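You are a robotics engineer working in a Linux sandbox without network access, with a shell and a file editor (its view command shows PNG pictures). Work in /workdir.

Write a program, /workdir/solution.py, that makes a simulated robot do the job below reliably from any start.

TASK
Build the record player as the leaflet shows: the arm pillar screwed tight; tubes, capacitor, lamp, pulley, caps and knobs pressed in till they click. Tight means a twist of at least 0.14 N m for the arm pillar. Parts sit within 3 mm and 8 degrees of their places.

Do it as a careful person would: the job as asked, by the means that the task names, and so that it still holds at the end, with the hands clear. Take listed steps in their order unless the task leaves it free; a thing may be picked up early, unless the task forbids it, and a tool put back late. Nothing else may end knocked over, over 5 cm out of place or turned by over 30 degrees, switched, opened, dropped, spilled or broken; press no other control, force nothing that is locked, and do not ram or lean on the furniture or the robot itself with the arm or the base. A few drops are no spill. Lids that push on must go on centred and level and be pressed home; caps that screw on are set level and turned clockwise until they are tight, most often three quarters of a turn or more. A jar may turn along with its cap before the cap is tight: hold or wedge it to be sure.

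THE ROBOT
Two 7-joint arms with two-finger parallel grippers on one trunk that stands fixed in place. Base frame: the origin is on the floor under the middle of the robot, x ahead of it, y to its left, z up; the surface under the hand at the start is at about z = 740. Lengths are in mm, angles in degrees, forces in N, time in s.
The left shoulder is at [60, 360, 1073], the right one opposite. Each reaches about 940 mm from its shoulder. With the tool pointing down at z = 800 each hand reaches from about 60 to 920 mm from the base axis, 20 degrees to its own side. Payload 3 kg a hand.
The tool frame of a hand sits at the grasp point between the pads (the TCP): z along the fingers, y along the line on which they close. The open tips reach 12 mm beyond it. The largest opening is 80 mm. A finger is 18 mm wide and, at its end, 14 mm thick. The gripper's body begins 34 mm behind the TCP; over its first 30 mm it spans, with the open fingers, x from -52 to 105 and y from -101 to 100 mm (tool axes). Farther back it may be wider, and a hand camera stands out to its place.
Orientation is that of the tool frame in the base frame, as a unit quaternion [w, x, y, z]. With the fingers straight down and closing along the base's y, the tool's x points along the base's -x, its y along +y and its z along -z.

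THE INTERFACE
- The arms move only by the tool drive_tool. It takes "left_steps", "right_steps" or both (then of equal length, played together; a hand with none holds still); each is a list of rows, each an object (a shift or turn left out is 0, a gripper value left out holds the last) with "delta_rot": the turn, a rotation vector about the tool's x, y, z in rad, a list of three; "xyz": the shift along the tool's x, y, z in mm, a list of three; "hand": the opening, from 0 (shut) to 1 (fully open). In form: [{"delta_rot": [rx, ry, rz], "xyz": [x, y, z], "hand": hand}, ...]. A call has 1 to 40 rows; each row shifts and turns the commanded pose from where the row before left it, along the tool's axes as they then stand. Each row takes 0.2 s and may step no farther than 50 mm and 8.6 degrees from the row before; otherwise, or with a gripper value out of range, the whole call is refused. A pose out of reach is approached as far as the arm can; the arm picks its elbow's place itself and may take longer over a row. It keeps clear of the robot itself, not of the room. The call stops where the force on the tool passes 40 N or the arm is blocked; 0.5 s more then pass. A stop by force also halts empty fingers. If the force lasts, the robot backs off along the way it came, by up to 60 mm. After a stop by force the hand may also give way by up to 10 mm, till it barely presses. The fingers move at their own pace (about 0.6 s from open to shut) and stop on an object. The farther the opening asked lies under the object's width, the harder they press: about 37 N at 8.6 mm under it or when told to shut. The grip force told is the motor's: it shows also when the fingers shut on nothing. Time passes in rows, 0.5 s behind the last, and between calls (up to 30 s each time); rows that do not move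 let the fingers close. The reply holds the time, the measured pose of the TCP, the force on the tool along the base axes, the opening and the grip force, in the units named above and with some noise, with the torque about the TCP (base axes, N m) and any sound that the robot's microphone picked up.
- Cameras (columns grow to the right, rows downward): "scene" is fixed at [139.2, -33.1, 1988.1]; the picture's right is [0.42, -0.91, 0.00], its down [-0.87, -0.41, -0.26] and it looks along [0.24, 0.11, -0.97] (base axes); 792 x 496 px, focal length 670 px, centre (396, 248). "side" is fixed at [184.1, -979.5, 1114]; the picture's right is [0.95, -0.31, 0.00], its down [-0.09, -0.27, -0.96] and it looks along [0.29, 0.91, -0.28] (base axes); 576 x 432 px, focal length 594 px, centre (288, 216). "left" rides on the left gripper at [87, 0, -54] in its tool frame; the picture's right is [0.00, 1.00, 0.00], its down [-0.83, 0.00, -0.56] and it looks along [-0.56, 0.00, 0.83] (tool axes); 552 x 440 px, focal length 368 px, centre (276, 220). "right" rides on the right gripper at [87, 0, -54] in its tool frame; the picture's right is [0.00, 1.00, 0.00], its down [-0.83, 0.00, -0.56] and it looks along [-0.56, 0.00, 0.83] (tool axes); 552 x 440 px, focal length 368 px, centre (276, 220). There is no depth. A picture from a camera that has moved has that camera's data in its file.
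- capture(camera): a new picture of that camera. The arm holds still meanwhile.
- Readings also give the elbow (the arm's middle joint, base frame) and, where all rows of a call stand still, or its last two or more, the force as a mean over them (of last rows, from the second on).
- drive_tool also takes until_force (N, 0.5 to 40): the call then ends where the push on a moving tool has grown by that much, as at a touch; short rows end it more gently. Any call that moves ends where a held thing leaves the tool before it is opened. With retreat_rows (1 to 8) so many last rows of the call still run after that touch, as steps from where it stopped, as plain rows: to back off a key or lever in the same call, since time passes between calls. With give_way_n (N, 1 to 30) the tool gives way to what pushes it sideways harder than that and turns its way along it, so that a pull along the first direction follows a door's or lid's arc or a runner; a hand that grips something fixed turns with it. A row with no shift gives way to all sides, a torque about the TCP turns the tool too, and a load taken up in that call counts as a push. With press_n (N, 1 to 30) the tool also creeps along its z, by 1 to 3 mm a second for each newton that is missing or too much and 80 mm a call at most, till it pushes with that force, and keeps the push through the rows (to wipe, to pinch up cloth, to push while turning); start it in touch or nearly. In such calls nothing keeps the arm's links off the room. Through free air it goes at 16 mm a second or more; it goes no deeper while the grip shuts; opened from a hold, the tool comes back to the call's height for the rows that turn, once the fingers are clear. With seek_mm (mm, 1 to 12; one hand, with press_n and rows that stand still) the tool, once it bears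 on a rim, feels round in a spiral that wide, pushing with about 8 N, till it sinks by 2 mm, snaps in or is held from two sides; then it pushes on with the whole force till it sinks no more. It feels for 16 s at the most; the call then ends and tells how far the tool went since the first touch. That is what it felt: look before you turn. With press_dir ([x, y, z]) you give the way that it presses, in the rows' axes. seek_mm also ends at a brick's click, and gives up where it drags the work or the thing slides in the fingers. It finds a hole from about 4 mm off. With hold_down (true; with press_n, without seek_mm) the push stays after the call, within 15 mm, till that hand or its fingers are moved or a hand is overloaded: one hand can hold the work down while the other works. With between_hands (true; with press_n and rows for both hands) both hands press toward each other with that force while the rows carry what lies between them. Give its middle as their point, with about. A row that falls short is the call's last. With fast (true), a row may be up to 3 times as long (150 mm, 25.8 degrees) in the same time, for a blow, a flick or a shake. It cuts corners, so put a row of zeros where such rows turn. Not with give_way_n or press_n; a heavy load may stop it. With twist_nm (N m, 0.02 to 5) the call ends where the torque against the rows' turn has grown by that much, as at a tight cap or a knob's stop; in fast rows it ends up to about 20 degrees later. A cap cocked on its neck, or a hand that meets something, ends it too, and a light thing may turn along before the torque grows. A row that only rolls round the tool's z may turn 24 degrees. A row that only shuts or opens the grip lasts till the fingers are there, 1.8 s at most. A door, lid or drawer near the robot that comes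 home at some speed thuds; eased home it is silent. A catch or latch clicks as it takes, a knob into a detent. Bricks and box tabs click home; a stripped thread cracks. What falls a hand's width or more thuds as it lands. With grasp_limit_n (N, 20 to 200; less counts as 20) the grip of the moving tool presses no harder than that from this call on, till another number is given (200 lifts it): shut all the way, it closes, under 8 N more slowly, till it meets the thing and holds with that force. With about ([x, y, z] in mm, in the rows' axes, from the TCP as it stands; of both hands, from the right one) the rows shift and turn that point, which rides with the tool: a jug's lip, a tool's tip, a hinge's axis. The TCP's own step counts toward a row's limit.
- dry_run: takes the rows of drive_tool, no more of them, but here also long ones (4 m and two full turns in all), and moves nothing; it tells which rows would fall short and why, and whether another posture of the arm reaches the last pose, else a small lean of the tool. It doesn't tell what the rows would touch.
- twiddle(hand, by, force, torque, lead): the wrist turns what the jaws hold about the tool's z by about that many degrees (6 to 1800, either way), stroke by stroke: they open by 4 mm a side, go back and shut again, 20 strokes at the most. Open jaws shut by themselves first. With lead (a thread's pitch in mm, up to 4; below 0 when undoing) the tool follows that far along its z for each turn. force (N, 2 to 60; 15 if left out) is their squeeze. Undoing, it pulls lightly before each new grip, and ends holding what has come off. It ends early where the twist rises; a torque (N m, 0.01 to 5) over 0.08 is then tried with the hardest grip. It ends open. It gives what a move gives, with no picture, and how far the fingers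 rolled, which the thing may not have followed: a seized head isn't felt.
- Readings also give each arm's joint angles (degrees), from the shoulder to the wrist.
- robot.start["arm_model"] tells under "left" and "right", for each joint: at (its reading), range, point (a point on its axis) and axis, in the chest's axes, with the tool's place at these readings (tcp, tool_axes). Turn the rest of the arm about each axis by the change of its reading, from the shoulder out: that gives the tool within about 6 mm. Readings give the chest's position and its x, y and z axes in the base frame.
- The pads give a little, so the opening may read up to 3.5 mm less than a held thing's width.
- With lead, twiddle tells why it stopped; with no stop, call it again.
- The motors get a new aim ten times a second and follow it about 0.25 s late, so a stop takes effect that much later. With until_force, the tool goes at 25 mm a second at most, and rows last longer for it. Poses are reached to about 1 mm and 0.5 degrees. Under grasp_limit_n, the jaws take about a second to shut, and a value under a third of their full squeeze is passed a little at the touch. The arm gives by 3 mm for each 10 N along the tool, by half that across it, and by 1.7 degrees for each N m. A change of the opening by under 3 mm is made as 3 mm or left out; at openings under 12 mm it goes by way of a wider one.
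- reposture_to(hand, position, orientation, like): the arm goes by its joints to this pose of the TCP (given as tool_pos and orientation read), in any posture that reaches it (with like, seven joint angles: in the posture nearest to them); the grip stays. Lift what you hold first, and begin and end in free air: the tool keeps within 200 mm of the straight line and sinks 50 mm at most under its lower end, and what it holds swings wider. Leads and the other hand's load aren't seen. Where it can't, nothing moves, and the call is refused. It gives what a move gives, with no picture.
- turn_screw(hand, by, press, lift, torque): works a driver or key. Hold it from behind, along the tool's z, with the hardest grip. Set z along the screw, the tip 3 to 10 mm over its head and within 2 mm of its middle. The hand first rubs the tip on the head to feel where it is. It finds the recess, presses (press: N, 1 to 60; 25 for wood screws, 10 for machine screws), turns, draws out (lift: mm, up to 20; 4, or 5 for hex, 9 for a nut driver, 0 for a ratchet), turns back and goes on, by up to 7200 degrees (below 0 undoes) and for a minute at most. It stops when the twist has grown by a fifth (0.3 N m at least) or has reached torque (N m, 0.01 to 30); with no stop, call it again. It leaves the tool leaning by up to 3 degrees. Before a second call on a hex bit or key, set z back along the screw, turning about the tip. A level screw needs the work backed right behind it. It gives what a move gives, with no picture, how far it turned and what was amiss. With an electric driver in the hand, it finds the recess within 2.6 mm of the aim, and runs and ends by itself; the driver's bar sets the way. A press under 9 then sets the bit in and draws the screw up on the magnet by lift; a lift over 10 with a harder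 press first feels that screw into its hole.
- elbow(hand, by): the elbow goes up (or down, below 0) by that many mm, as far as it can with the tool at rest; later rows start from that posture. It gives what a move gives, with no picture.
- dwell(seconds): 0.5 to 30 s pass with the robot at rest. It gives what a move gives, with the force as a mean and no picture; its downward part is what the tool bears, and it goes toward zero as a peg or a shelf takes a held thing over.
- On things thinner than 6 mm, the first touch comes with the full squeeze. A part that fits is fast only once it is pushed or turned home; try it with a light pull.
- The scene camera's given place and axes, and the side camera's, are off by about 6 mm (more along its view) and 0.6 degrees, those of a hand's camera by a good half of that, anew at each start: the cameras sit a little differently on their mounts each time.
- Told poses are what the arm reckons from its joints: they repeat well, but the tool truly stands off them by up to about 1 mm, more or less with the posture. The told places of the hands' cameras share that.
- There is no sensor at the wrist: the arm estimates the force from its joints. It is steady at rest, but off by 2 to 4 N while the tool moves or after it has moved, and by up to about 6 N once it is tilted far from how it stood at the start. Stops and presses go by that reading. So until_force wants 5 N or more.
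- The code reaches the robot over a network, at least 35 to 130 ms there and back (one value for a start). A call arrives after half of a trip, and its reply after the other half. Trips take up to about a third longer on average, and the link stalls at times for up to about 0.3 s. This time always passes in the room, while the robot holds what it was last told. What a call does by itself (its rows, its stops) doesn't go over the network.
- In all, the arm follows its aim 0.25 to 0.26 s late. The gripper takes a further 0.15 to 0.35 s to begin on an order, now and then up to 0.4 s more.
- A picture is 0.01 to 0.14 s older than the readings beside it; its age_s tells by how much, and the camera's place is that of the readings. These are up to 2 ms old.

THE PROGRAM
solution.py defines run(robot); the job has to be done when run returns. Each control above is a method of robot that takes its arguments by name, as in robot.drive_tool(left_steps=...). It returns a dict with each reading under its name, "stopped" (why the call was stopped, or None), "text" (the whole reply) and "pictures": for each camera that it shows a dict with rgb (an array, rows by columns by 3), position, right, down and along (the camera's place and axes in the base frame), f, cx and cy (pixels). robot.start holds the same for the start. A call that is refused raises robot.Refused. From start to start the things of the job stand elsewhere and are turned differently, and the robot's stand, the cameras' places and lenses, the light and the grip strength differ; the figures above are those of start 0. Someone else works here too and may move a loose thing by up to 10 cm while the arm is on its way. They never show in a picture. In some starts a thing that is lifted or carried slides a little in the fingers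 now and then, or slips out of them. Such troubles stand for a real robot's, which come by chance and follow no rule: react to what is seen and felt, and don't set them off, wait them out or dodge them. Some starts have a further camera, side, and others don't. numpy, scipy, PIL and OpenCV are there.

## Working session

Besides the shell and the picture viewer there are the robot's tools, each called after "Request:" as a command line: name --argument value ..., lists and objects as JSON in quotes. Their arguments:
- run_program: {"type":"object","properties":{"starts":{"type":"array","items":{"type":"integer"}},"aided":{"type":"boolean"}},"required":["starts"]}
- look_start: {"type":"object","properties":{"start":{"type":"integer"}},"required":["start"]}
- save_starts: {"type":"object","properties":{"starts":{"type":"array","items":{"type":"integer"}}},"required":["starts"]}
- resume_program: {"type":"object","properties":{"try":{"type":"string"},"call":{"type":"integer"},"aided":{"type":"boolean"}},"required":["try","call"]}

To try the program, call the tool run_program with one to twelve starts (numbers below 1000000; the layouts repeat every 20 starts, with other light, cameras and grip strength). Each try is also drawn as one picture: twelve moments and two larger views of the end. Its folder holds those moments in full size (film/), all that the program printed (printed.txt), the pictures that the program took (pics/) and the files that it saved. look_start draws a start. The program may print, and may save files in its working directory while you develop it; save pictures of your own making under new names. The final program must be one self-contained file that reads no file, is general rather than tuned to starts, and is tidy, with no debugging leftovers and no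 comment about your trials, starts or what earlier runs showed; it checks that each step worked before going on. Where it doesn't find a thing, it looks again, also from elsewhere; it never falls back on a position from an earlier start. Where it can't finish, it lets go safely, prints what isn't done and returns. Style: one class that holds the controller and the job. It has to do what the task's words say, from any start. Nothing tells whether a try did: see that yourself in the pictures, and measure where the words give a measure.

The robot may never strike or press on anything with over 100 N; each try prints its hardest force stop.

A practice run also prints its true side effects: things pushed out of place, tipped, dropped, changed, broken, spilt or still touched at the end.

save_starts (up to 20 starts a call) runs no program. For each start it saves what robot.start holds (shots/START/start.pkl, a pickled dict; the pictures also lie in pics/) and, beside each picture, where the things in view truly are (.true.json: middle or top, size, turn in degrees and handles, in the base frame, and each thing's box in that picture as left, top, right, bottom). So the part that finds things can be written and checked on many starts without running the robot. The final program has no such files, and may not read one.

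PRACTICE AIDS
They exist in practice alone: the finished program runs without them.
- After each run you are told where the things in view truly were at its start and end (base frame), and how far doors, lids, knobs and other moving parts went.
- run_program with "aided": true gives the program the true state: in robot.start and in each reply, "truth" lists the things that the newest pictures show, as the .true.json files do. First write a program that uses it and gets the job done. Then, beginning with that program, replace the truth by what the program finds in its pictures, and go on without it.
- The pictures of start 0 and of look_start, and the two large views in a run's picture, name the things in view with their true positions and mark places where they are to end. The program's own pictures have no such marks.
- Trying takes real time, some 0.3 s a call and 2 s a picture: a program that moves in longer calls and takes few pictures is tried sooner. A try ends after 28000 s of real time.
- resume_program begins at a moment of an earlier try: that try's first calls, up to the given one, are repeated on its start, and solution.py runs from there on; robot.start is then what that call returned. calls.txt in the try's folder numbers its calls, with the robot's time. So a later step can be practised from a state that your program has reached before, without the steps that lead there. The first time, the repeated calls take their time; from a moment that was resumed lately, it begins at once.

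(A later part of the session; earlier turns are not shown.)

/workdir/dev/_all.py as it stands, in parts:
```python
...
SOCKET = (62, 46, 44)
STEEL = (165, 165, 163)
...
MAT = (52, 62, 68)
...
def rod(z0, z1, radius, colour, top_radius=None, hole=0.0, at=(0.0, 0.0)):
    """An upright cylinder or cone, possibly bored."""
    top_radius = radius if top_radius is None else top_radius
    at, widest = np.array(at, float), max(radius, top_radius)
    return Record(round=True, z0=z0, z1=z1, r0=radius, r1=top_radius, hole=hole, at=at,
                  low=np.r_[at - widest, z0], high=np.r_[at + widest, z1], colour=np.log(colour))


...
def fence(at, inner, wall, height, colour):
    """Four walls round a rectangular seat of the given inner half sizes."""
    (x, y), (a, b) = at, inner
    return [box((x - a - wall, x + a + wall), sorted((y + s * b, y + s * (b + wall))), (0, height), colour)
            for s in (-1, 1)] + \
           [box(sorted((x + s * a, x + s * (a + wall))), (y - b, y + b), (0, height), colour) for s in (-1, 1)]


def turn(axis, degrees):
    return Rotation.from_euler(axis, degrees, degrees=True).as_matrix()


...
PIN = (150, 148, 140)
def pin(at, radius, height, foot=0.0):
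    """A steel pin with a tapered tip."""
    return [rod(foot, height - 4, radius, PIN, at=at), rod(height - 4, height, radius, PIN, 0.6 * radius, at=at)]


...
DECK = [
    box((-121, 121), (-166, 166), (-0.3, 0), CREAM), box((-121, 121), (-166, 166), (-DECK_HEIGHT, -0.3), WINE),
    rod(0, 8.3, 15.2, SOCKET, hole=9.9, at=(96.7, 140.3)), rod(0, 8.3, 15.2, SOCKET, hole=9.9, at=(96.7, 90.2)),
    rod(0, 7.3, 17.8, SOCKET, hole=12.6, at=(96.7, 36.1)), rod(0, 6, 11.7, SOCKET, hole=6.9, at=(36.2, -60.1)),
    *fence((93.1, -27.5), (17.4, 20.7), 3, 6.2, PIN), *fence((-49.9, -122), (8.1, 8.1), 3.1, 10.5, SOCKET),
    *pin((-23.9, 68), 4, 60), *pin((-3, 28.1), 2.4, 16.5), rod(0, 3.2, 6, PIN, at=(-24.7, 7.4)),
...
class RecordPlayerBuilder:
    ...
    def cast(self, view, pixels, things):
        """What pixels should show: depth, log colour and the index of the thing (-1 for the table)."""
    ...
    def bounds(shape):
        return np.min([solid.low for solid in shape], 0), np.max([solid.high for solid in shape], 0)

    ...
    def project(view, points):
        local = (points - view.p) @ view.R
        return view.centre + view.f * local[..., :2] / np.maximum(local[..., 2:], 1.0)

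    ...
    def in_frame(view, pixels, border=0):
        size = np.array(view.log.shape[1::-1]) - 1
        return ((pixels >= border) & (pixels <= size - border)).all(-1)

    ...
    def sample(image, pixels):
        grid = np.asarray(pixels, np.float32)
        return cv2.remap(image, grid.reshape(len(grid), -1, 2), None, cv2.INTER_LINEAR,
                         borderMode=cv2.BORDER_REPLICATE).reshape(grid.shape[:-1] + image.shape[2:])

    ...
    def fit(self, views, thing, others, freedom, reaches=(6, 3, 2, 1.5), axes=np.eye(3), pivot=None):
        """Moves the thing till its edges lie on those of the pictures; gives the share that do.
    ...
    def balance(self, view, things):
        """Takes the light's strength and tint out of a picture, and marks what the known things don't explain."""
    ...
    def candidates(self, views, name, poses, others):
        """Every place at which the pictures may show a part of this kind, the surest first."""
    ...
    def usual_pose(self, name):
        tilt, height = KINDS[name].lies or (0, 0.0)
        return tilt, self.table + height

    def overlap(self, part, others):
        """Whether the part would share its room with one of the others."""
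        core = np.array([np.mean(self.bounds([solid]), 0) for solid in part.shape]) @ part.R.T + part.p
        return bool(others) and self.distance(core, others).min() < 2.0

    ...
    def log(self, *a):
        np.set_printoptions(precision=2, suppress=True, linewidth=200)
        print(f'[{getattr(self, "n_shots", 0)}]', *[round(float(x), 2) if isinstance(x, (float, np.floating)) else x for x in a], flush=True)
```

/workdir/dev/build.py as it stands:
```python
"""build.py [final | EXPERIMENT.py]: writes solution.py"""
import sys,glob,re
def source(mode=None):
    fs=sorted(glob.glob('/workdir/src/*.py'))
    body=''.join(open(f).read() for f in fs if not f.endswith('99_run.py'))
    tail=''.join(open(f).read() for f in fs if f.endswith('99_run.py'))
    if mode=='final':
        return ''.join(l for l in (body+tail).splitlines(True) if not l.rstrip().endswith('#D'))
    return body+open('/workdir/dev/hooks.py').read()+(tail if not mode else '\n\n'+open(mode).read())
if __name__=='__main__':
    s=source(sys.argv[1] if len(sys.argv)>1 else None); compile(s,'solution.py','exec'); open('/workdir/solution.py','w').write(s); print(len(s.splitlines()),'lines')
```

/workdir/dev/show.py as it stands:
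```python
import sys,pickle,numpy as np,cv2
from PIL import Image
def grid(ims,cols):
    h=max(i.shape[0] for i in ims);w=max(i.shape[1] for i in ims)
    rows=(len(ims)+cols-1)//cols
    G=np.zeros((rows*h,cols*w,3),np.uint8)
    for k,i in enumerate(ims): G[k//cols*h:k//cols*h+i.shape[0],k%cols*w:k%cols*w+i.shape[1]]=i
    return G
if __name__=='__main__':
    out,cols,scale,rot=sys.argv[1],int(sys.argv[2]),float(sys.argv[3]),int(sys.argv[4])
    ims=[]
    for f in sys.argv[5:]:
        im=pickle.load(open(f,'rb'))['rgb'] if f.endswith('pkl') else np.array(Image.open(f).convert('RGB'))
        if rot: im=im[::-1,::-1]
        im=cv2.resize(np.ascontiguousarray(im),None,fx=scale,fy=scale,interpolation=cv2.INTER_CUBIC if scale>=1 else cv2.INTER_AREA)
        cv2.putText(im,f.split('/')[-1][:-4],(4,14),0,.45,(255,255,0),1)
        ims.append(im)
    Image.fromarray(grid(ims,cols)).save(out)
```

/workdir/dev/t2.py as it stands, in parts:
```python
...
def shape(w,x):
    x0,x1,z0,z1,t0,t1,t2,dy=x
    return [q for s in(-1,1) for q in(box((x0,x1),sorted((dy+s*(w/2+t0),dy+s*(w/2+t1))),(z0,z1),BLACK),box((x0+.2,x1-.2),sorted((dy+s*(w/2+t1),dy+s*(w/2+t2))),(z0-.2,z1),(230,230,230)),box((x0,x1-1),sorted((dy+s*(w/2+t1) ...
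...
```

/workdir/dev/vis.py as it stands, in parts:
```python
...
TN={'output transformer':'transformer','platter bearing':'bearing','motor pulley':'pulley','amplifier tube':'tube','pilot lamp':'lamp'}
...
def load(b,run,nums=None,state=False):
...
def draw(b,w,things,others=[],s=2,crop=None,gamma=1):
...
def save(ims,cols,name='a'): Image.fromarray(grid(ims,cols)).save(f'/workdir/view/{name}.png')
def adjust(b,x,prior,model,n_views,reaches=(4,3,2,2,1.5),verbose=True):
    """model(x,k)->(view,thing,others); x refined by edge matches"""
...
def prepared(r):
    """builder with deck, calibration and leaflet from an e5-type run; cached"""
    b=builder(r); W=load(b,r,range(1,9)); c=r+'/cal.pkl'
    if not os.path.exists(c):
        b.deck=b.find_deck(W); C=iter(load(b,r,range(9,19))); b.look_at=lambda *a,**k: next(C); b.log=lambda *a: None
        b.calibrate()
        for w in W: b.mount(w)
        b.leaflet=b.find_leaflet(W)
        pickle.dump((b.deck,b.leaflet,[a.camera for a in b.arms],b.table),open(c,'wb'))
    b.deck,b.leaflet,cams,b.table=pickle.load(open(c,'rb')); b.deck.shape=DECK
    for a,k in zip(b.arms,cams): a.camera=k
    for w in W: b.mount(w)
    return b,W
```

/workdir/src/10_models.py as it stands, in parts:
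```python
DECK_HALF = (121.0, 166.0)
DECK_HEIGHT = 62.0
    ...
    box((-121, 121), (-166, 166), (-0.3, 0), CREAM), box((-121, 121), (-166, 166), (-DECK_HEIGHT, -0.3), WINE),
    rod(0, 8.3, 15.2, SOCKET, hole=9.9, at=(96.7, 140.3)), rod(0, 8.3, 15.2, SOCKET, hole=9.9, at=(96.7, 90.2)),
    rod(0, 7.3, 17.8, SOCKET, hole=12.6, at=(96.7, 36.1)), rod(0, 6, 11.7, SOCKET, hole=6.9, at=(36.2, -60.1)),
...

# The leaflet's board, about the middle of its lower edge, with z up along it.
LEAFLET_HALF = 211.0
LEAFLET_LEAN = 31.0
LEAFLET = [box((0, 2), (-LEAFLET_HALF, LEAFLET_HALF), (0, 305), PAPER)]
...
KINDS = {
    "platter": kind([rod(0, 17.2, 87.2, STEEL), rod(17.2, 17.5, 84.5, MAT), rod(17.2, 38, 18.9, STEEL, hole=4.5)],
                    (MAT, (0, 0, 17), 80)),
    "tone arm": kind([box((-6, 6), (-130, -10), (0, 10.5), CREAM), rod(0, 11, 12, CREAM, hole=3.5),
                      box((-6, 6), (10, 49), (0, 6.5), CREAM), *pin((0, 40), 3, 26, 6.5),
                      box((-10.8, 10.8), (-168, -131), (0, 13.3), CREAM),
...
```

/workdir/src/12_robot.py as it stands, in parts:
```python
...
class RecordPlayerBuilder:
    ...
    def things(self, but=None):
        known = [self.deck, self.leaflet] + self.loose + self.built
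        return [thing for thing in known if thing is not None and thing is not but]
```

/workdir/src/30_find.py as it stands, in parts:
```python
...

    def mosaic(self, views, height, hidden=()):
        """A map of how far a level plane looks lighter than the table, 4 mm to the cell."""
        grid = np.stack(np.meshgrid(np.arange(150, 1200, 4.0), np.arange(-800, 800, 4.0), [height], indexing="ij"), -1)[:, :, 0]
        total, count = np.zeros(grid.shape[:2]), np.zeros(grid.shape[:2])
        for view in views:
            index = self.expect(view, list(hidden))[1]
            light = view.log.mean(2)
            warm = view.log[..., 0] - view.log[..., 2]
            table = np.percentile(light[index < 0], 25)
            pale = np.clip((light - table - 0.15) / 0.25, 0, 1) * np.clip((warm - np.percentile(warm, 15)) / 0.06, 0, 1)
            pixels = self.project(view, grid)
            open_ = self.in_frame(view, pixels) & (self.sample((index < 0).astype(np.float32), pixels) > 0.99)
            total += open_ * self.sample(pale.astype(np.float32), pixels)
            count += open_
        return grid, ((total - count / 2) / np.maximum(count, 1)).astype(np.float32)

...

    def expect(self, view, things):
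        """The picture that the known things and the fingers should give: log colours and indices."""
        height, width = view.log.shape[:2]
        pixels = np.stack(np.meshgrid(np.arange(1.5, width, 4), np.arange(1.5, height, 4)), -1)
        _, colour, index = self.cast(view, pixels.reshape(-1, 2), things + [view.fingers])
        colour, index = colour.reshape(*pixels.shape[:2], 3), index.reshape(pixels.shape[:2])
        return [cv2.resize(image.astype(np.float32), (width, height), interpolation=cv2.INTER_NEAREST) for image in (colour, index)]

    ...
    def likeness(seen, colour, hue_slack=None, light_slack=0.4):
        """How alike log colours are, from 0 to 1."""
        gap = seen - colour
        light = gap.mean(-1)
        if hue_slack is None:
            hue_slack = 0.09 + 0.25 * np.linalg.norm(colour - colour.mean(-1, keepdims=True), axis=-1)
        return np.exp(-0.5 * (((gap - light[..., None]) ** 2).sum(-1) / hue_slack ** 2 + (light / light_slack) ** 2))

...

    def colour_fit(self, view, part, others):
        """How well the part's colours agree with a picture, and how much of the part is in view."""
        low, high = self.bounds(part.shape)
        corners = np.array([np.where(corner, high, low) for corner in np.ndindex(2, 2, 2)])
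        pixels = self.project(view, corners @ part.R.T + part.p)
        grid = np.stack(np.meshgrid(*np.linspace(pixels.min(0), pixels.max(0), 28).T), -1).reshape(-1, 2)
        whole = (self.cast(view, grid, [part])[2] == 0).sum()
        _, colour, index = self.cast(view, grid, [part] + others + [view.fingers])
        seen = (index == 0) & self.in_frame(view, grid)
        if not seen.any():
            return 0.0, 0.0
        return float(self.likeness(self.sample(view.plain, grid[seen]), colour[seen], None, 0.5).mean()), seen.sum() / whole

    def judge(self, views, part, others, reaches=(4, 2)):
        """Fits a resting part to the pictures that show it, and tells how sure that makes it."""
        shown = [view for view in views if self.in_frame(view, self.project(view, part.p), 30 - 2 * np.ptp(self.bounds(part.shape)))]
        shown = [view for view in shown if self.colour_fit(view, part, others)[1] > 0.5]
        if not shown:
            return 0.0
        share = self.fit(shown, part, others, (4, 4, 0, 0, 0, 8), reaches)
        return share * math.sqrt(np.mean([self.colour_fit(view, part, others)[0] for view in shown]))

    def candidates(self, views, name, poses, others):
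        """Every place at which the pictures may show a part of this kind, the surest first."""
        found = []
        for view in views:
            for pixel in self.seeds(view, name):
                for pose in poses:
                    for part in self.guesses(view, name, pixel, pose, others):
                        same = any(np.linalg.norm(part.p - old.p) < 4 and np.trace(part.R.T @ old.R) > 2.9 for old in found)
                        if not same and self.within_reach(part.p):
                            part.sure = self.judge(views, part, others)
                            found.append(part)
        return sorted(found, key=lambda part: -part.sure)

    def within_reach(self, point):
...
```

```bash
cd /workdir && cat > dev/deckfit.py <<'EOF'
from vis import *
V=[]
for s in range(11):
    r=f'runs/008_start{s}'; b,_=prepared(r)
    for w in load(b,r,[10,11,12,13,15,16,17,18,19,22]):
        w.deck=copy(b.deck); b.fit([w],w.deck,[],(2,2,2,.5,.5,.5),(3,2,1.5)); V.append(w)
def ring(x): return [rod(0,x[2],x[3],SOCKET,hole=x[4],at=x[:2])]
def pn(x): return pin(x[:2],x[3],x[2])
F={'tube1':(ring,[96.7,140.3,8.3,15.2,9.9]),'tube2':(ring,[96.7,90.2,8.3,15.2,9.9]),'cap':(ring,[96.7,36.1,7.3,17.8,12.6]),'lamp':(ring,[36.2,-60.1,6,11.7,6.9]),
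'trafo':(lambda x:fence(x[:2],x[3:5],x[5],x[2],PIN),[93.1,-27.5,6.2,17.4,20.7,3]),'rest':(lambda x:fence(x[:2],x[3:5],x[5],x[2],SOCKET),[-49.9,-122,10.5,8.1,8.1,3.1]),
'spindle':(pn,[-23.9,68,60,4]),'pulley':(pn,[-3,28.1,16.5,2.4]),'idler':(lambda x:[rod(0,x[4],x[5],PIN,at=x[:2])]+pin(x[:2],x[3],x[2],x[4]),[-24.7,7.4,22,3,3.2,6]),
'k1':(pn,[-10,-60,16.5,3]),'k2':(pn,[-56,-60,16.5,3]),'k3':(pn,[-100,-60,16.5,3]),'stud':(lambda x:[rod(0,x[2],x[3],PIN,at=x[:2])],[62.6,-121.9,15,3.5])}
for n in sys.argv[1:] or F:
    f,x0=F[n]
    U=[w for w in V if b.in_frame(w,b.project(w,w.deck.p+w.deck.R@[x0[0],x0[1],0]),10)][::2]
    def model(x,k):
        w=U[k]; return w,Record(shape=f(x),p=w.deck.p,R=w.deck.R),[Record(shape=DECK[:2],p=w.deck.p,R=w.deck.R),w.fingers]
    x,sd=adjust(b,x0,[1]*len(x0),model,len(U),(2.5,2,1.5),False); print(n,x,x-x0)
EOF
(python3 dev/deckfit.py tube1 tube2 cap lamp trafo rest & sleep 2; python3 dev/deckfit.py spindle pulley idler k1 k2 k3 stud; wait)
```

```text
tube1 [ 96.59 140.48   7.97  15.3   10.03] [-0.11  0.18 -0.33  0.1   0.13]
tube2 [96.51 90.26  8.09 15.33 10.08] [-0.19  0.06 -0.21  0.13  0.18]
cap [96.48 36.11  7.07 17.84 12.62] [-0.22  0.01 -0.23  0.04  0.02]
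lamp [ 36.19 -60.13   5.96  11.79   6.78] [-0.01 -0.03 -0.04  0.09 -0.12]
trafo [ 92.19 -28.04   6.41  17.93  20.99   2.37] [-0.91 -0.54  0.21  0.53  0.29 -0.63]
rest [ -49.95 -122.13   10.06    7.98    7.86    3.18] [-0.05 -0.13 -0.44 -0.12 -0.24  0.08]
spindle [-23.84  68.02  57.37   3.96] [ 0.06  0.02 -2.63 -0.04]
pulley [-3.05 28.32 15.2   2.5 ] [-0.05  0.22 -1.3   0.1 ]
idler [-23.88   7.44  20.61   2.89   3.43   6.9 ] [ 0.82  0.04 -1.39 -0.11  0.23  0.9 ]
k1 [ -9.92 -60.07  14.56   2.96] [ 0.08 -0.07 -1.94 -0.04]
k2 [-55.99 -60.09  14.5    2.98] [ 0.01 -0.09 -2.   -0.02]
k3 [-100.07  -60.11   14.24    2.97] [-0.07 -0.11 -2.26 -0.03]
stud [  62.63 -121.71   14.25    3.38] [ 0.03  0.19 -0.75 -0.12]
```

```bash
cd /workdir && sed -i 's/(2.5,2,1.5),False)/(3,3,2,2,2,1.5,1.5,1.5),False)/; s/\[93.1,-27.5,6.2,17.4,20.7,3\]/[92.1,-28,6.2,17.9,21,2.6]/; s/\[-24.7,7.4,22,3,3.2,6\]/[-24,7.4,20,3,3.4,7]/; s/-60,16.5,3/-60,14,3/g; s/68,60,4/68,57,4/; s/28.1,16.5,2.4/28.3,14.5,2.5/' dev/deckfit.py && (python3 dev/deckfit.py trafo rest  stud spindle & sleep 2; python3 dev/deckfit.py pulley idler k1 k3; wait)
```

```text
pulley [-3.05 28.33 15.07  2.5 ] [-0.05  0.03  0.57  0.  ]
idler [-23.89   7.47  20.29   2.9    3.61   6.95] [ 0.11  0.07  0.29 -0.1   0.21 -0.05]
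k1 [ -9.92 -60.07  14.5    2.96] [ 0.08 -0.07  0.5  -0.04]
k3 [-100.08  -60.12   14.11    2.97] [-0.08 -0.12  0.11 -0.03]
trafo [ 92.19 -28.02   6.44  17.92  20.96   2.38] [ 0.09 -0.02  0.24  0.02 -0.04 -0.22]
rest [ -49.95 -122.13   10.06    7.99    7.86    3.17] [-0.05 -0.13 -0.44 -0.11 -0.24  0.07]
stud [  62.63 -121.7    14.25    3.38] [ 0.03  0.2  -0.75 -0.12]
spindle [-23.84  68.03  57.31   3.96] [ 0.06  0.03  0.31 -0.04]
```

```bash
cd /workdir && python3 - <<'EOF'
s=open('src/10_models.py').read()
a=s.index('    rod(0, 8.3, 15.2'); b=s.index("# The leaflet's board")
s=s[:a]+'''    rod(0, 8, 15.3, SOCKET, hole=10, at=(96.5, 140.4)), rod(0, 8, 15.3, SOCKET, hole=10, at=(96.5, 90.3)),
    rod(0, 7, 17.8, SOCKET, hole=12.6, at=(96.5, 36.1)), rod(0, 6, 11.8, SOCKET, hole=6.8, at=(36.2, -60.1)),
    *fence((92.2, -28), (17.9, 21), 2.4, 6.4, PIN), *fence((-50, -122.1), (7.9, 7.9), 3.2, 10, SOCKET),
    *pin((-23.9, 68), 4, 57.5), *pin((-3.05, 28.3), 2.5, 15), rod(0, 3.6, 7, PIN, at=(-23.9, 7.5)),
    *pin((-23.9, 7.5), 2.9, 20.3, 3.6), *pin((-10, -60.1), 3, 14.5), *pin((-56, -60.1), 3, 14.5),
    *pin((-100.1, -60.1), 3, 14.5), rod(0, 14.3, 3.4, PIN, at=(62.6, -121.9))]

'''+s[b:]
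s=s.replace("(MAT, (0, 0, 17), 80)","(STEEL, (0, 0, 34), 18)")
open('src/10_models.py','w').write(s)
EOF
cat > dev/t.py <<'EOF'
from vis import *
for s in (0,2,4):
    r=f'runs/008_start{s}'; b,W=prepared(r); T=pickle.load(open(r+'/truth.pkl','rb'))
    t=[t for t in T if t['name']=='platter'][0]; c=np.array(t['centre']); c[2]=b.table
    part=Record(name='platter',shape=KINDS['platter'].shape,p=c,R=np.eye(3))
    w=min(W,key=lambda w:np.linalg.norm(b.project(w,c)-w.centre)); b.fit([w],part,[],(3,3,0,0,0,0),(2,1.5))
    rr=np.arange(20,90,.5); an=np.linspace(0,6.28,200)
    P=part.p+np.stack([rr[:,None]*np.cos(an),rr[:,None]*np.sin(an),17.5+0*rr[:,None]*an],-1)
    prof=np.median(b.sample(w.rgb,b.project(w,P)),1); g=prof.mean(1)
    pk=[i for i in range(1,len(g)-1) if g[i]>g[i-1] and g[i]>=g[i+1] and g[i]>g.mean()]
    print(len(T),part.p-c,rr[pk],prof[pk[2]],prof.min(0),prof.mean(0),np.median(w.rgb.reshape(-1,3),0))
EOF
python3 dev/t.py
cat > dev/findtest.py <<'EOF'
from vis import *
for s in sys.argv[1:]:
    t0=time.time(); r=glob.glob(f'runs/00[89]_start{s}')[0]; b,W=prepared(r); T=pickle.load(open(r+'/truth.pkl','rb'))
    for w in W: b.balance(w,b.things())
    known=b.things(); out=[]; low=[]
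    for n in KINDS:
        c=b.candidates(W,n,[b.usual_pose(n)],known); want=2 if n in('tube','control knob') else 1
        tr=[t for t in T if TN.get(t['name'],t['name'])==n]; txt=n+':'; bad=False; last=0
        for p in c:
            if b.overlap(p,b.things()): continue
            if want:
                b.loose.append(p); want-=1
                lo,hi=b.bounds(p.shape); ctr=p.p+p.R@((lo+hi)/2)
                e=min([np.linalg.norm(ctr[:2]-t['centre'][:2]) for t in tr] or [-1])
                txt+=' %.2f(e%.0f)'%(p.sure,e); bad|=p.sure<.5 or (e>2.5 and 'knob' not in n); last=p.sure
            else: txt+=' next %.2f'%p.sure; bad|=p.sure>last-.15; break
        if bad or want: out.append(txt+(' MISSING' if want else ''))
    print(s,'; '.join(out),round(time.time()-t0),'s',flush=True)
    pickle.dump(b.loose,open(r+'/loose.pkl','wb'))
    save([draw(b,w,b.things(),s=1) for w in W],4,f'f{s}')
EOF
(python3 dev/findtest.py 0 1 2 3 4 5 & sleep 2; python3 dev/findtest.py 6 7 8 9 10; wait)
```

```text
16 [-0.76  0.18  0.  ] [29.  38.5 48.  58.  67.5 77.  86.5] [121.99 122.16 117.99] [31.58 34.46 35.14] [62.   65.19 65.42] [82. 80. 75.]
16 [-0.23 -0.54  0.  ] [29.  39.  48.5 58.5 67.5 77.5 86.5] [180.74 178.35 171.39] [40.73 44.36 43.27] [84.99 88.04 86.02] [119. 113. 103.]
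16 [ 0.33 -0.68  0.  ] [29.  38.5 48.5 57.5 67.5 77.  86.5] [140.84 139.71 134.23] [33.18 36.81 36.86] [68.92 71.55 70.33] [101.  96.  89.]
0 tube: 0.52(e3) 0.41(e11) next 0.32; arm pillar: 0.68(e1) next 0.57; bearing: 0.57(e1) next 0.45; pulley: 0.47(e1); arm rest: 0.66(e744) next 0.60 28 s
6 arm pillar: 0.55(e1) next 0.46; control knob: 0.69(e81) 0.62(e1) next 0.54; bearing: 0.47(e1) next 0.42; pulley: 0.49(e0); lamp: 0.41(e1); arm rest: 0.62(e1) next 0.54 29 s
1 tube: 0.70(e2) 0.39(e216) next 0.35; bearing: 0.57(e917) next 0.55; pivot cap: 0.33(e917) next 0.22; lamp: 0.37(e1); arm rest: 0.62(e1) next 0.57 26 s
7 transformer: 0.29(e1072) next 0.28; tube: 0.46(e8) 0.40(e6) next 0.35; arm pillar: 0.69(e1) next 0.58; bearing: 0.56(e1) next 0.42 26 s
2 arm pillar: 0.70(e0) next 0.61; bearing: 0.61(e1) next 0.49 24 s
8 platter: 0.44(e1) next 0.16; transformer: 0.30(e214) next 0.23; tube: 0.50(e540) 0.43(e3) next 0.40; arm pillar: 0.66(e24) next 0.50; speed knob: 0.61(e-1) next 0.56; control knob: 0.86(e426) 0.46(e657) next 0.46; bearing: 0.54(e960) next 0.31; pivot cap: 0.26(e174) next 0.24; arm rest: 0.49(e1) next 0.38 26 s
3 arm pillar: 0.58(e1) next 0.49; bearing: 0.62(e1) next 0.53 23 s
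9 tube: 0.54(e0) 0.43(e4) next 0.36; pivot cap: 0.49(e1) next 0.26; lamp: 0.39(e3) 31 s
4 transformer: 0.44(e8) next 0.27 23 s
10 tube: 0.56(e1) 0.54(e1) next 0.40; bearing: 0.49(e1) next 0.33; lamp: 0.51(e5) 26 s
5 capacitor: 0.47(e1); tube: 0.75(e1) 0.62(e3) next 0.32; arm pillar: 0.60(e2) next 0.50; bearing: 0.55(e1) next 0.42; arm rest: 0.68(e1) next 0.56 30 s
```

View /workdir/view/f8.png

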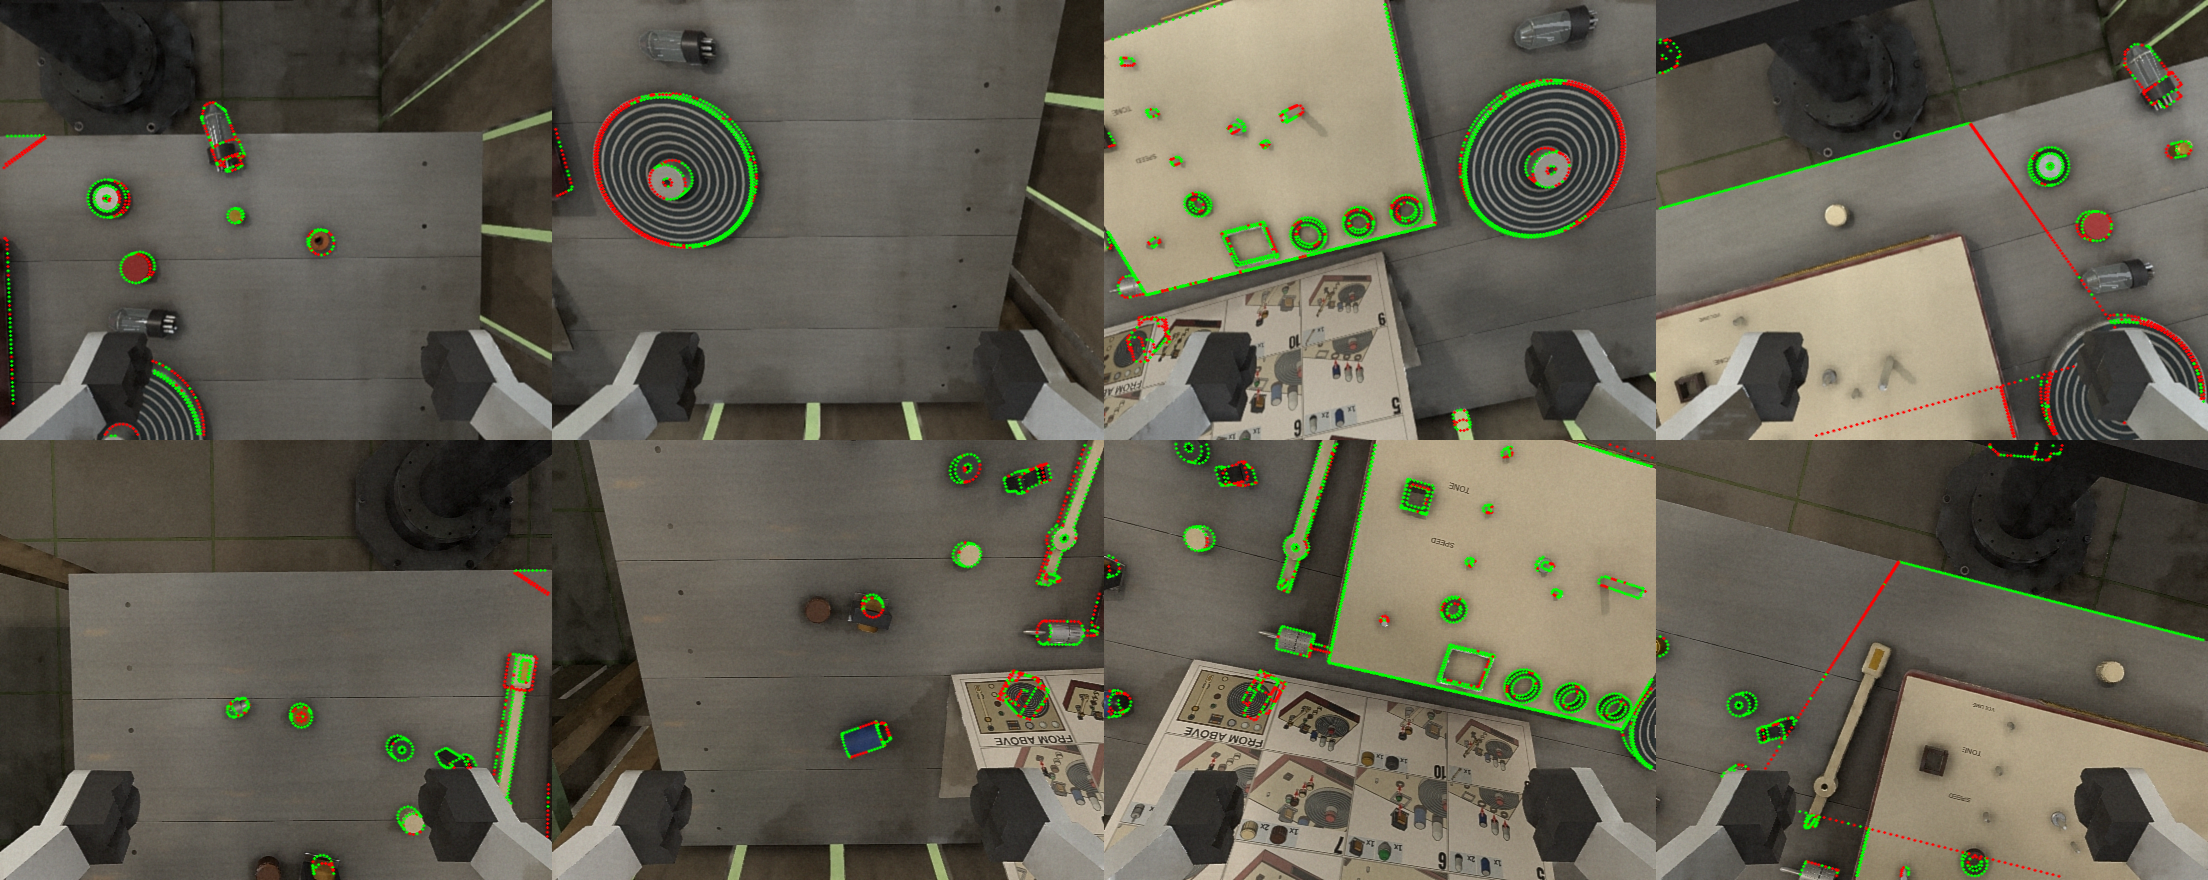

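```bash
cd /workdir && python3 - <<'EOF'
s=open('src/30_find.py').read()
a=s.index('    def mosaic'); b=s.index('    def expect')
s=s[:a]+'''    def mosaic(self, views, height, hidden):
        """A map of how far a level plane looks lighter and warmer than the table, 4 mm to the cell."""
        grid = np.stack(np.meshgrid(np.arange(150, 1200, 4.0), np.arange(-800, 800, 4.0), [height], indexing="ij"), -1)[:, :, 0]
        total, count = np.zeros(grid.shape[:2]), np.zeros(grid.shape[:2])
        for view in views:
            bare = self.expect(view, hidden)[1] < 0
            light, warm = view.log.mean(2), view.log[..., 0] - view.log[..., 2]
            greyest = bare & (warm < np.percentile(warm[bare], 35)) & (light > np.percentile(light[bare], 15))
            pale = np.clip((light - np.median(light[greyest]) - 0.1) / 0.25, 0, 1)
            pale *= np.clip((warm - np.median(warm[greyest]) - 0.01) / 0.05, 0, 1)
            pixels = self.project(view, grid)
            shown = self.in_frame(view, pixels) & (self.sample(bare.astype(np.float32), pixels) > 0.99)
            total += shown * self.sample(pale.astype(np.float32), pixels)
            count += shown
        return grid, ((total - count / 2) / np.maximum(count, 1)).astype(np.float32)

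    def find_patches(self, views, height, light, dark, yaws, hidden, count):
        """The turns and places at which one rectangle looks light and the rest of a larger one dark."""
        grid, pale = self.mosaic(views, height, hidden)
        cells = np.stack(np.meshgrid(*[np.arange(-260, 261, 4.0)] * 2, [0.0], indexing="ij"), -1)[:, :, 0]
        scores = []
        for yaw in yaws:
            local = (cells @ turn("z", yaw))[..., :2]
            inner, outer = (((local >= low) & (local <= high)).all(-1) for low, high in (light, dark))
            kernel = inner / inner.sum() - (outer & ~inner) / (outer & ~inner).sum()
            scores.append(cv2.filter2D(pale, -1, kernel.astype(np.float32), borderType=cv2.BORDER_CONSTANT))
        best, turns = np.max(scores, 0), np.argmax(scores, 0)
        peaks = np.argwhere(best == ndimage.maximum_filter(best, 15))
        peaks = sorted(map(tuple, peaks), key=lambda cell: -best[cell])[:count]
        return [(yaws[turns[cell]], grid[cell]) for cell in peaks]

    def find_deck(self, views):
        half = np.array(DECK_HALF)
        for yaw, place in self.find_patches(views, self.table + DECK_HEIGHT, (-half, half), (-half - 20, half + 20),
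                                            range(-90, 90, 3), [], 3):
            ways = [Record(name="chassis", shape=DECK, p=place, R=turn("z", yaw + more)) for more in (0, 180)]
            shown = [view for view in views if self.in_frame(view, self.project(view, place), -50)]
            shares = [np.mean([self.fit([view], copy(deck), [], (6, 6, 3, 0.3, 0.3, 2), (14, 10, 6, 3, 2)) for view in shown] or [0])
                      for deck in ways]
            if max(shares) > 0.5:
                deck = ways[int(np.argmax(shares))]
                self.fit(shown, deck, [], (6, 6, 2, 0, 0, 2), (10, 6, 4))
                return deck
        return None

    def find_leaflet(self, views):
        half, found = LEAFLET_HALF, []
        for yaw, place in self.find_patches(views, self.table, ((0, -half), (30, half)), ((-25, -half - 30), (30, half + 30)),
                                            range(-45, 46, 2), [self.deck], 4):
            board = Record(name="leaflet", shape=LEAFLET, p=place, R=turn("z", yaw) @ turn("y", LEAFLET_LEAN))
            share = self.fit(views, board, [self.deck], (6, 15, 0.5, 0, 1, 2), (14, 10, 6, 3, 2), turn("z", yaw))
            found.append((share * (board.p[0] > self.deck.p[0]), board))
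        share, board = max(found, key=lambda item: item[0])
        self.log('leaflet', [round(item[0], 2) for item in found], board.p - self.deck.p)  #D
        return board if share > 0.3 else None

'''+s[b:]
a=s.index('    def colour_fit'); b=s.index('    def candidates')
s=s[:a]+'''    def colour_fit(self, view, part, others):
        """How much of the part is in view, how well its colours agree, and how bare it is round it."""
        low, high = self.bounds(part.shape)
        corners = np.array([np.where(corner, high, low) for corner in np.ndindex(2, 2, 2)])
        pixels = self.project(view, corners @ part.R.T + part.p)
        low, high = pixels.min(0), pixels.max(0)
        grid = np.stack(np.meshgrid(*np.linspace(1.1 * low - 0.1 * high, 1.1 * high - 0.1 * low, 32).T), -1).reshape(-1, 2)
        whole = self.cast(view, grid, [part])[2] == 0
        _, colour, index = self.cast(view, grid, [part] + others + [view.fingers])
        seen, framed = self.sample(view.plain, grid), self.in_frame(view, grid)
        inside = (index == 0) & framed
        ring = np.diff([ndimage.binary_dilation(whole.reshape(32, 32), iterations=k) for k in (1, 3)], axis=0).ravel()
        ring &= framed & (index != len(others) + 1)
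        if not inside.any() or not ring.any():
            return 0.0, 0.0, 0.0
        return (inside.sum() / whole.sum(), self.likeness(seen[inside], colour[inside], None, 0.5).mean(),
                self.likeness(seen[ring], colour[ring] - 0.1, 0.12, 0.35).mean())

    def showing(self, views, part, others, least=0.5):
        """The views in which enough of a part should be seen."""
        size = np.ptp(self.bounds(part.shape))
        views = [view for view in views if self.in_frame(view, self.project(view, part.p), -4 * size)]
        return [view for view in views if self.colour_fit(view, part, others)[0] > least]

    def judge(self, views, part, others, reaches=(4, 3, 2)):
        """Fits a resting part to the pictures that show it, and tells how sure that makes it."""
        views = self.showing(views, part, others)
        if not views:
            return 0.0
        share = self.fit(views, part, others, (4, 4, 0, 0, 0, 8), reaches)
        _, colours, bare = np.mean([self.colour_fit(view, part, others) for view in views], 0)
        part.terms = share, colours, bare, len(views)  #D
        return share * math.sqrt(colours * bare)

'''+s[b:]
open('src/30_find.py','w').write(s)
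s=open('src/10_models.py').read()
s=s.replace("rod(17.2, 17.5, 84.5, MAT), rod(17.2, 38, 18.9, STEEL, hole=4.5)],","rod(17.2, 17.4, 85.5, MAT), rod(17.2, 38, 18.9, STEEL, hole=4.5),\n                     *[rod(17.4, 17.5, 30.2 + 9.6 * k, STEEL, hole=27.8 + 9.6 * k) for k in range(6)]],")
open('src/10_models.py','w').write(s)
EOF
cat > dev/colours.py <<'EOF'
from vis import *
acc={}
for s in range(11):
    r=f'runs/008_start{s}'; b,W=prepared(r); T=pickle.load(open(r+'/truth.pkl','rb')); L=pickle.load(open(r+'/loose.pkl','rb'))
    for w in W: b.balance(w,b.things())
    for p in L:
        p.shape=KINDS[p.name].shape; lo,hi=b.bounds(p.shape); ctr=p.p+p.R@((lo+hi)/2)
        e=min([np.linalg.norm(ctr[:2]-t['centre'][:2]) for t in T if TN.get(t['name'],t['name'])==p.name] or [0])
        if e>2.5 or s==8: continue
        for w in b.showing(W,p,b.things(),.9):
            c=b.project(w,ctr); g=c+np.stack(np.meshgrid(*[np.arange(-1,1,.04)*np.ptp((lo,hi))*.6]*2),-1).reshape(-1,2); g=g[b.in_frame(w,g)]
            _,col,idx=b.cast(w,g,[Record(shape=[q],p=p.p,R=p.R) for q in p.shape]+b.things()+[w.fingers]); seen=b.sample(w.plain,g)
            for i in range(len(p.shape)):
                if (idx==i).sum()>5: acc.setdefault((p.name,i),[]).append(np.median(seen[idx==i]-col[idx==i],0))
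last=None
for (n,i),v in sorted(acc.items()):
    if n=='platter' and i>3: continue
    q=KINDS[n].shape[i]; print(('\n'+n if n!=last else ''),i,np.exp(q.colour+np.median(v,0)).round().astype(int).tolist(),'%.2f'%np.mean(v,1).std(),end=';'); last=n
EOF
rm -f runs/*/cal.pkl; sed -i 's/; b.log=lambda \*a: None//; s/        b.calibrate()$/        b.log=lambda *a: None; b.calibrate(); del b.log/' dev/vis.py; cat > dev/t.py <<'EOF'
from vis import *
for s in sys.argv[1:]: prepared(f'runs/008_start{s}')
EOF
(python3 dev/t.py 0 1 2 3 4 5 & sleep 2; python3 dev/t.py 6 7 8 9 10; wait); python3 dev/colours.py
```

```text
[0] leaflet [np.float64(0.13), np.float64(0.0), np.float64(0.85), np.float64(0.29)] [217.44  15.84 -60.33]
[0] leaflet [np.float64(0.86), np.float64(0.0), np.float64(0.39), np.float64(0.0)] [203.7   40.05 -60.98]
[0] leaflet [np.float64(0.87), np.float64(0.0), np.float64(0.0), np.float64(0.16)] [203.32 -20.07 -61.69]
[0] leaflet [np.float64(0.84), np.float64(0.55), np.float64(0.5), np.float64(0.0)] [208.08 -44.84 -60.12]
[0] leaflet [np.float64(0.82), np.float64(0.0), np.float64(0.0), np.float64(0.0)] [245.11  14.89 -61.61]
[0] leaflet [np.float64(0.0), np.float64(0.0), np.float64(0.9), np.float64(0.29)] [ 175.49 -112.81  -61.01]
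[0] leaflet [np.float64(0.72), np.float64(0.51), np.float64(0.0), np.float64(0.0)] [234.39 -27.77 -61.08]
[0] leaflet [np.float64(1.0), np.float64(0.0), np.float64(0.14), np.float64(0.0)] [431.37 551.23 -62.  ]
[0] leaflet [np.float64(0.93), np.float64(0.0), np.float64(0.0), np.float64(0.0)] [235.24 -35.08 -62.22]
[0] leaflet [np.float64(0.0), np.float64(0.0), np.float64(0.0), np.float64(0.61)] [251.36  82.75 -61.97]
[0] leaflet [np.float64(0.92), np.float64(0.0), np.float64(0.0), np.float64(1.0)] [ 535.05 -617.3   -62.  ]

arm pillar 0 [137, 139, 136] 0.05; 1 [126, 128, 122] 0.11; 2 [141, 139, 133] 0.15;
arm rest 0 [73, 72, 70] 0.17; 1 [47, 47, 47] 0.13; 2 [55, 54, 54] 0.12; 3 [54, 54, 53] 0.15;
bearing 0 [123, 83, 54] 0.10;
capacitor 0 [68, 68, 67] 0.13; 1 [53, 56, 61] 0.08; 2 [66, 88, 137] 0.04;
control knob 0 [183, 175, 149] 0.03;
counterweight 0 [65, 65, 64] 0.13;
idler wheel 0 [41, 41, 39] 0.26; 1 [147, 150, 152] 0.19;
lamp 0 [126, 127, 122] 0.13; 1 [116, 118, 115] 0.12; 2 [129, 134, 131] 0.11; 3 [69, 122, 78] 0.10; 4 [76, 128, 85] 0.13;
pivot cap 0 [139, 112, 45] 0.10;
platter 0 [132, 133, 126] 0.09; 1 [54, 60, 62] 0.06; 2 [154, 151, 140] 0.05; 3 [98, 98, 93] 0.06;
pulley 0 [140, 119, 52] 0.10;
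speed knob 0 [91, 69, 55] 0.06;
spindle cap 0 [143, 56, 54] 0.10;
tone arm 0 [185, 177, 149] 0.05; 1 [183, 175, 149] 0.07; 2 [165, 157, 134] 0.07; 5 [174, 166, 141] 0.06; 6 [147, 124, 65] 0.12;
transformer 0 [89, 86, 83] 0.08; 1 [62, 63, 64] 0.08; 2 [131, 103, 60] 0.10;
tube 0 [75, 75, 72] 0.19; 1 [55, 55, 54] 0.21; 2 [99, 103, 98] 0.05; 3 [102, 104, 98] 0.09;
```

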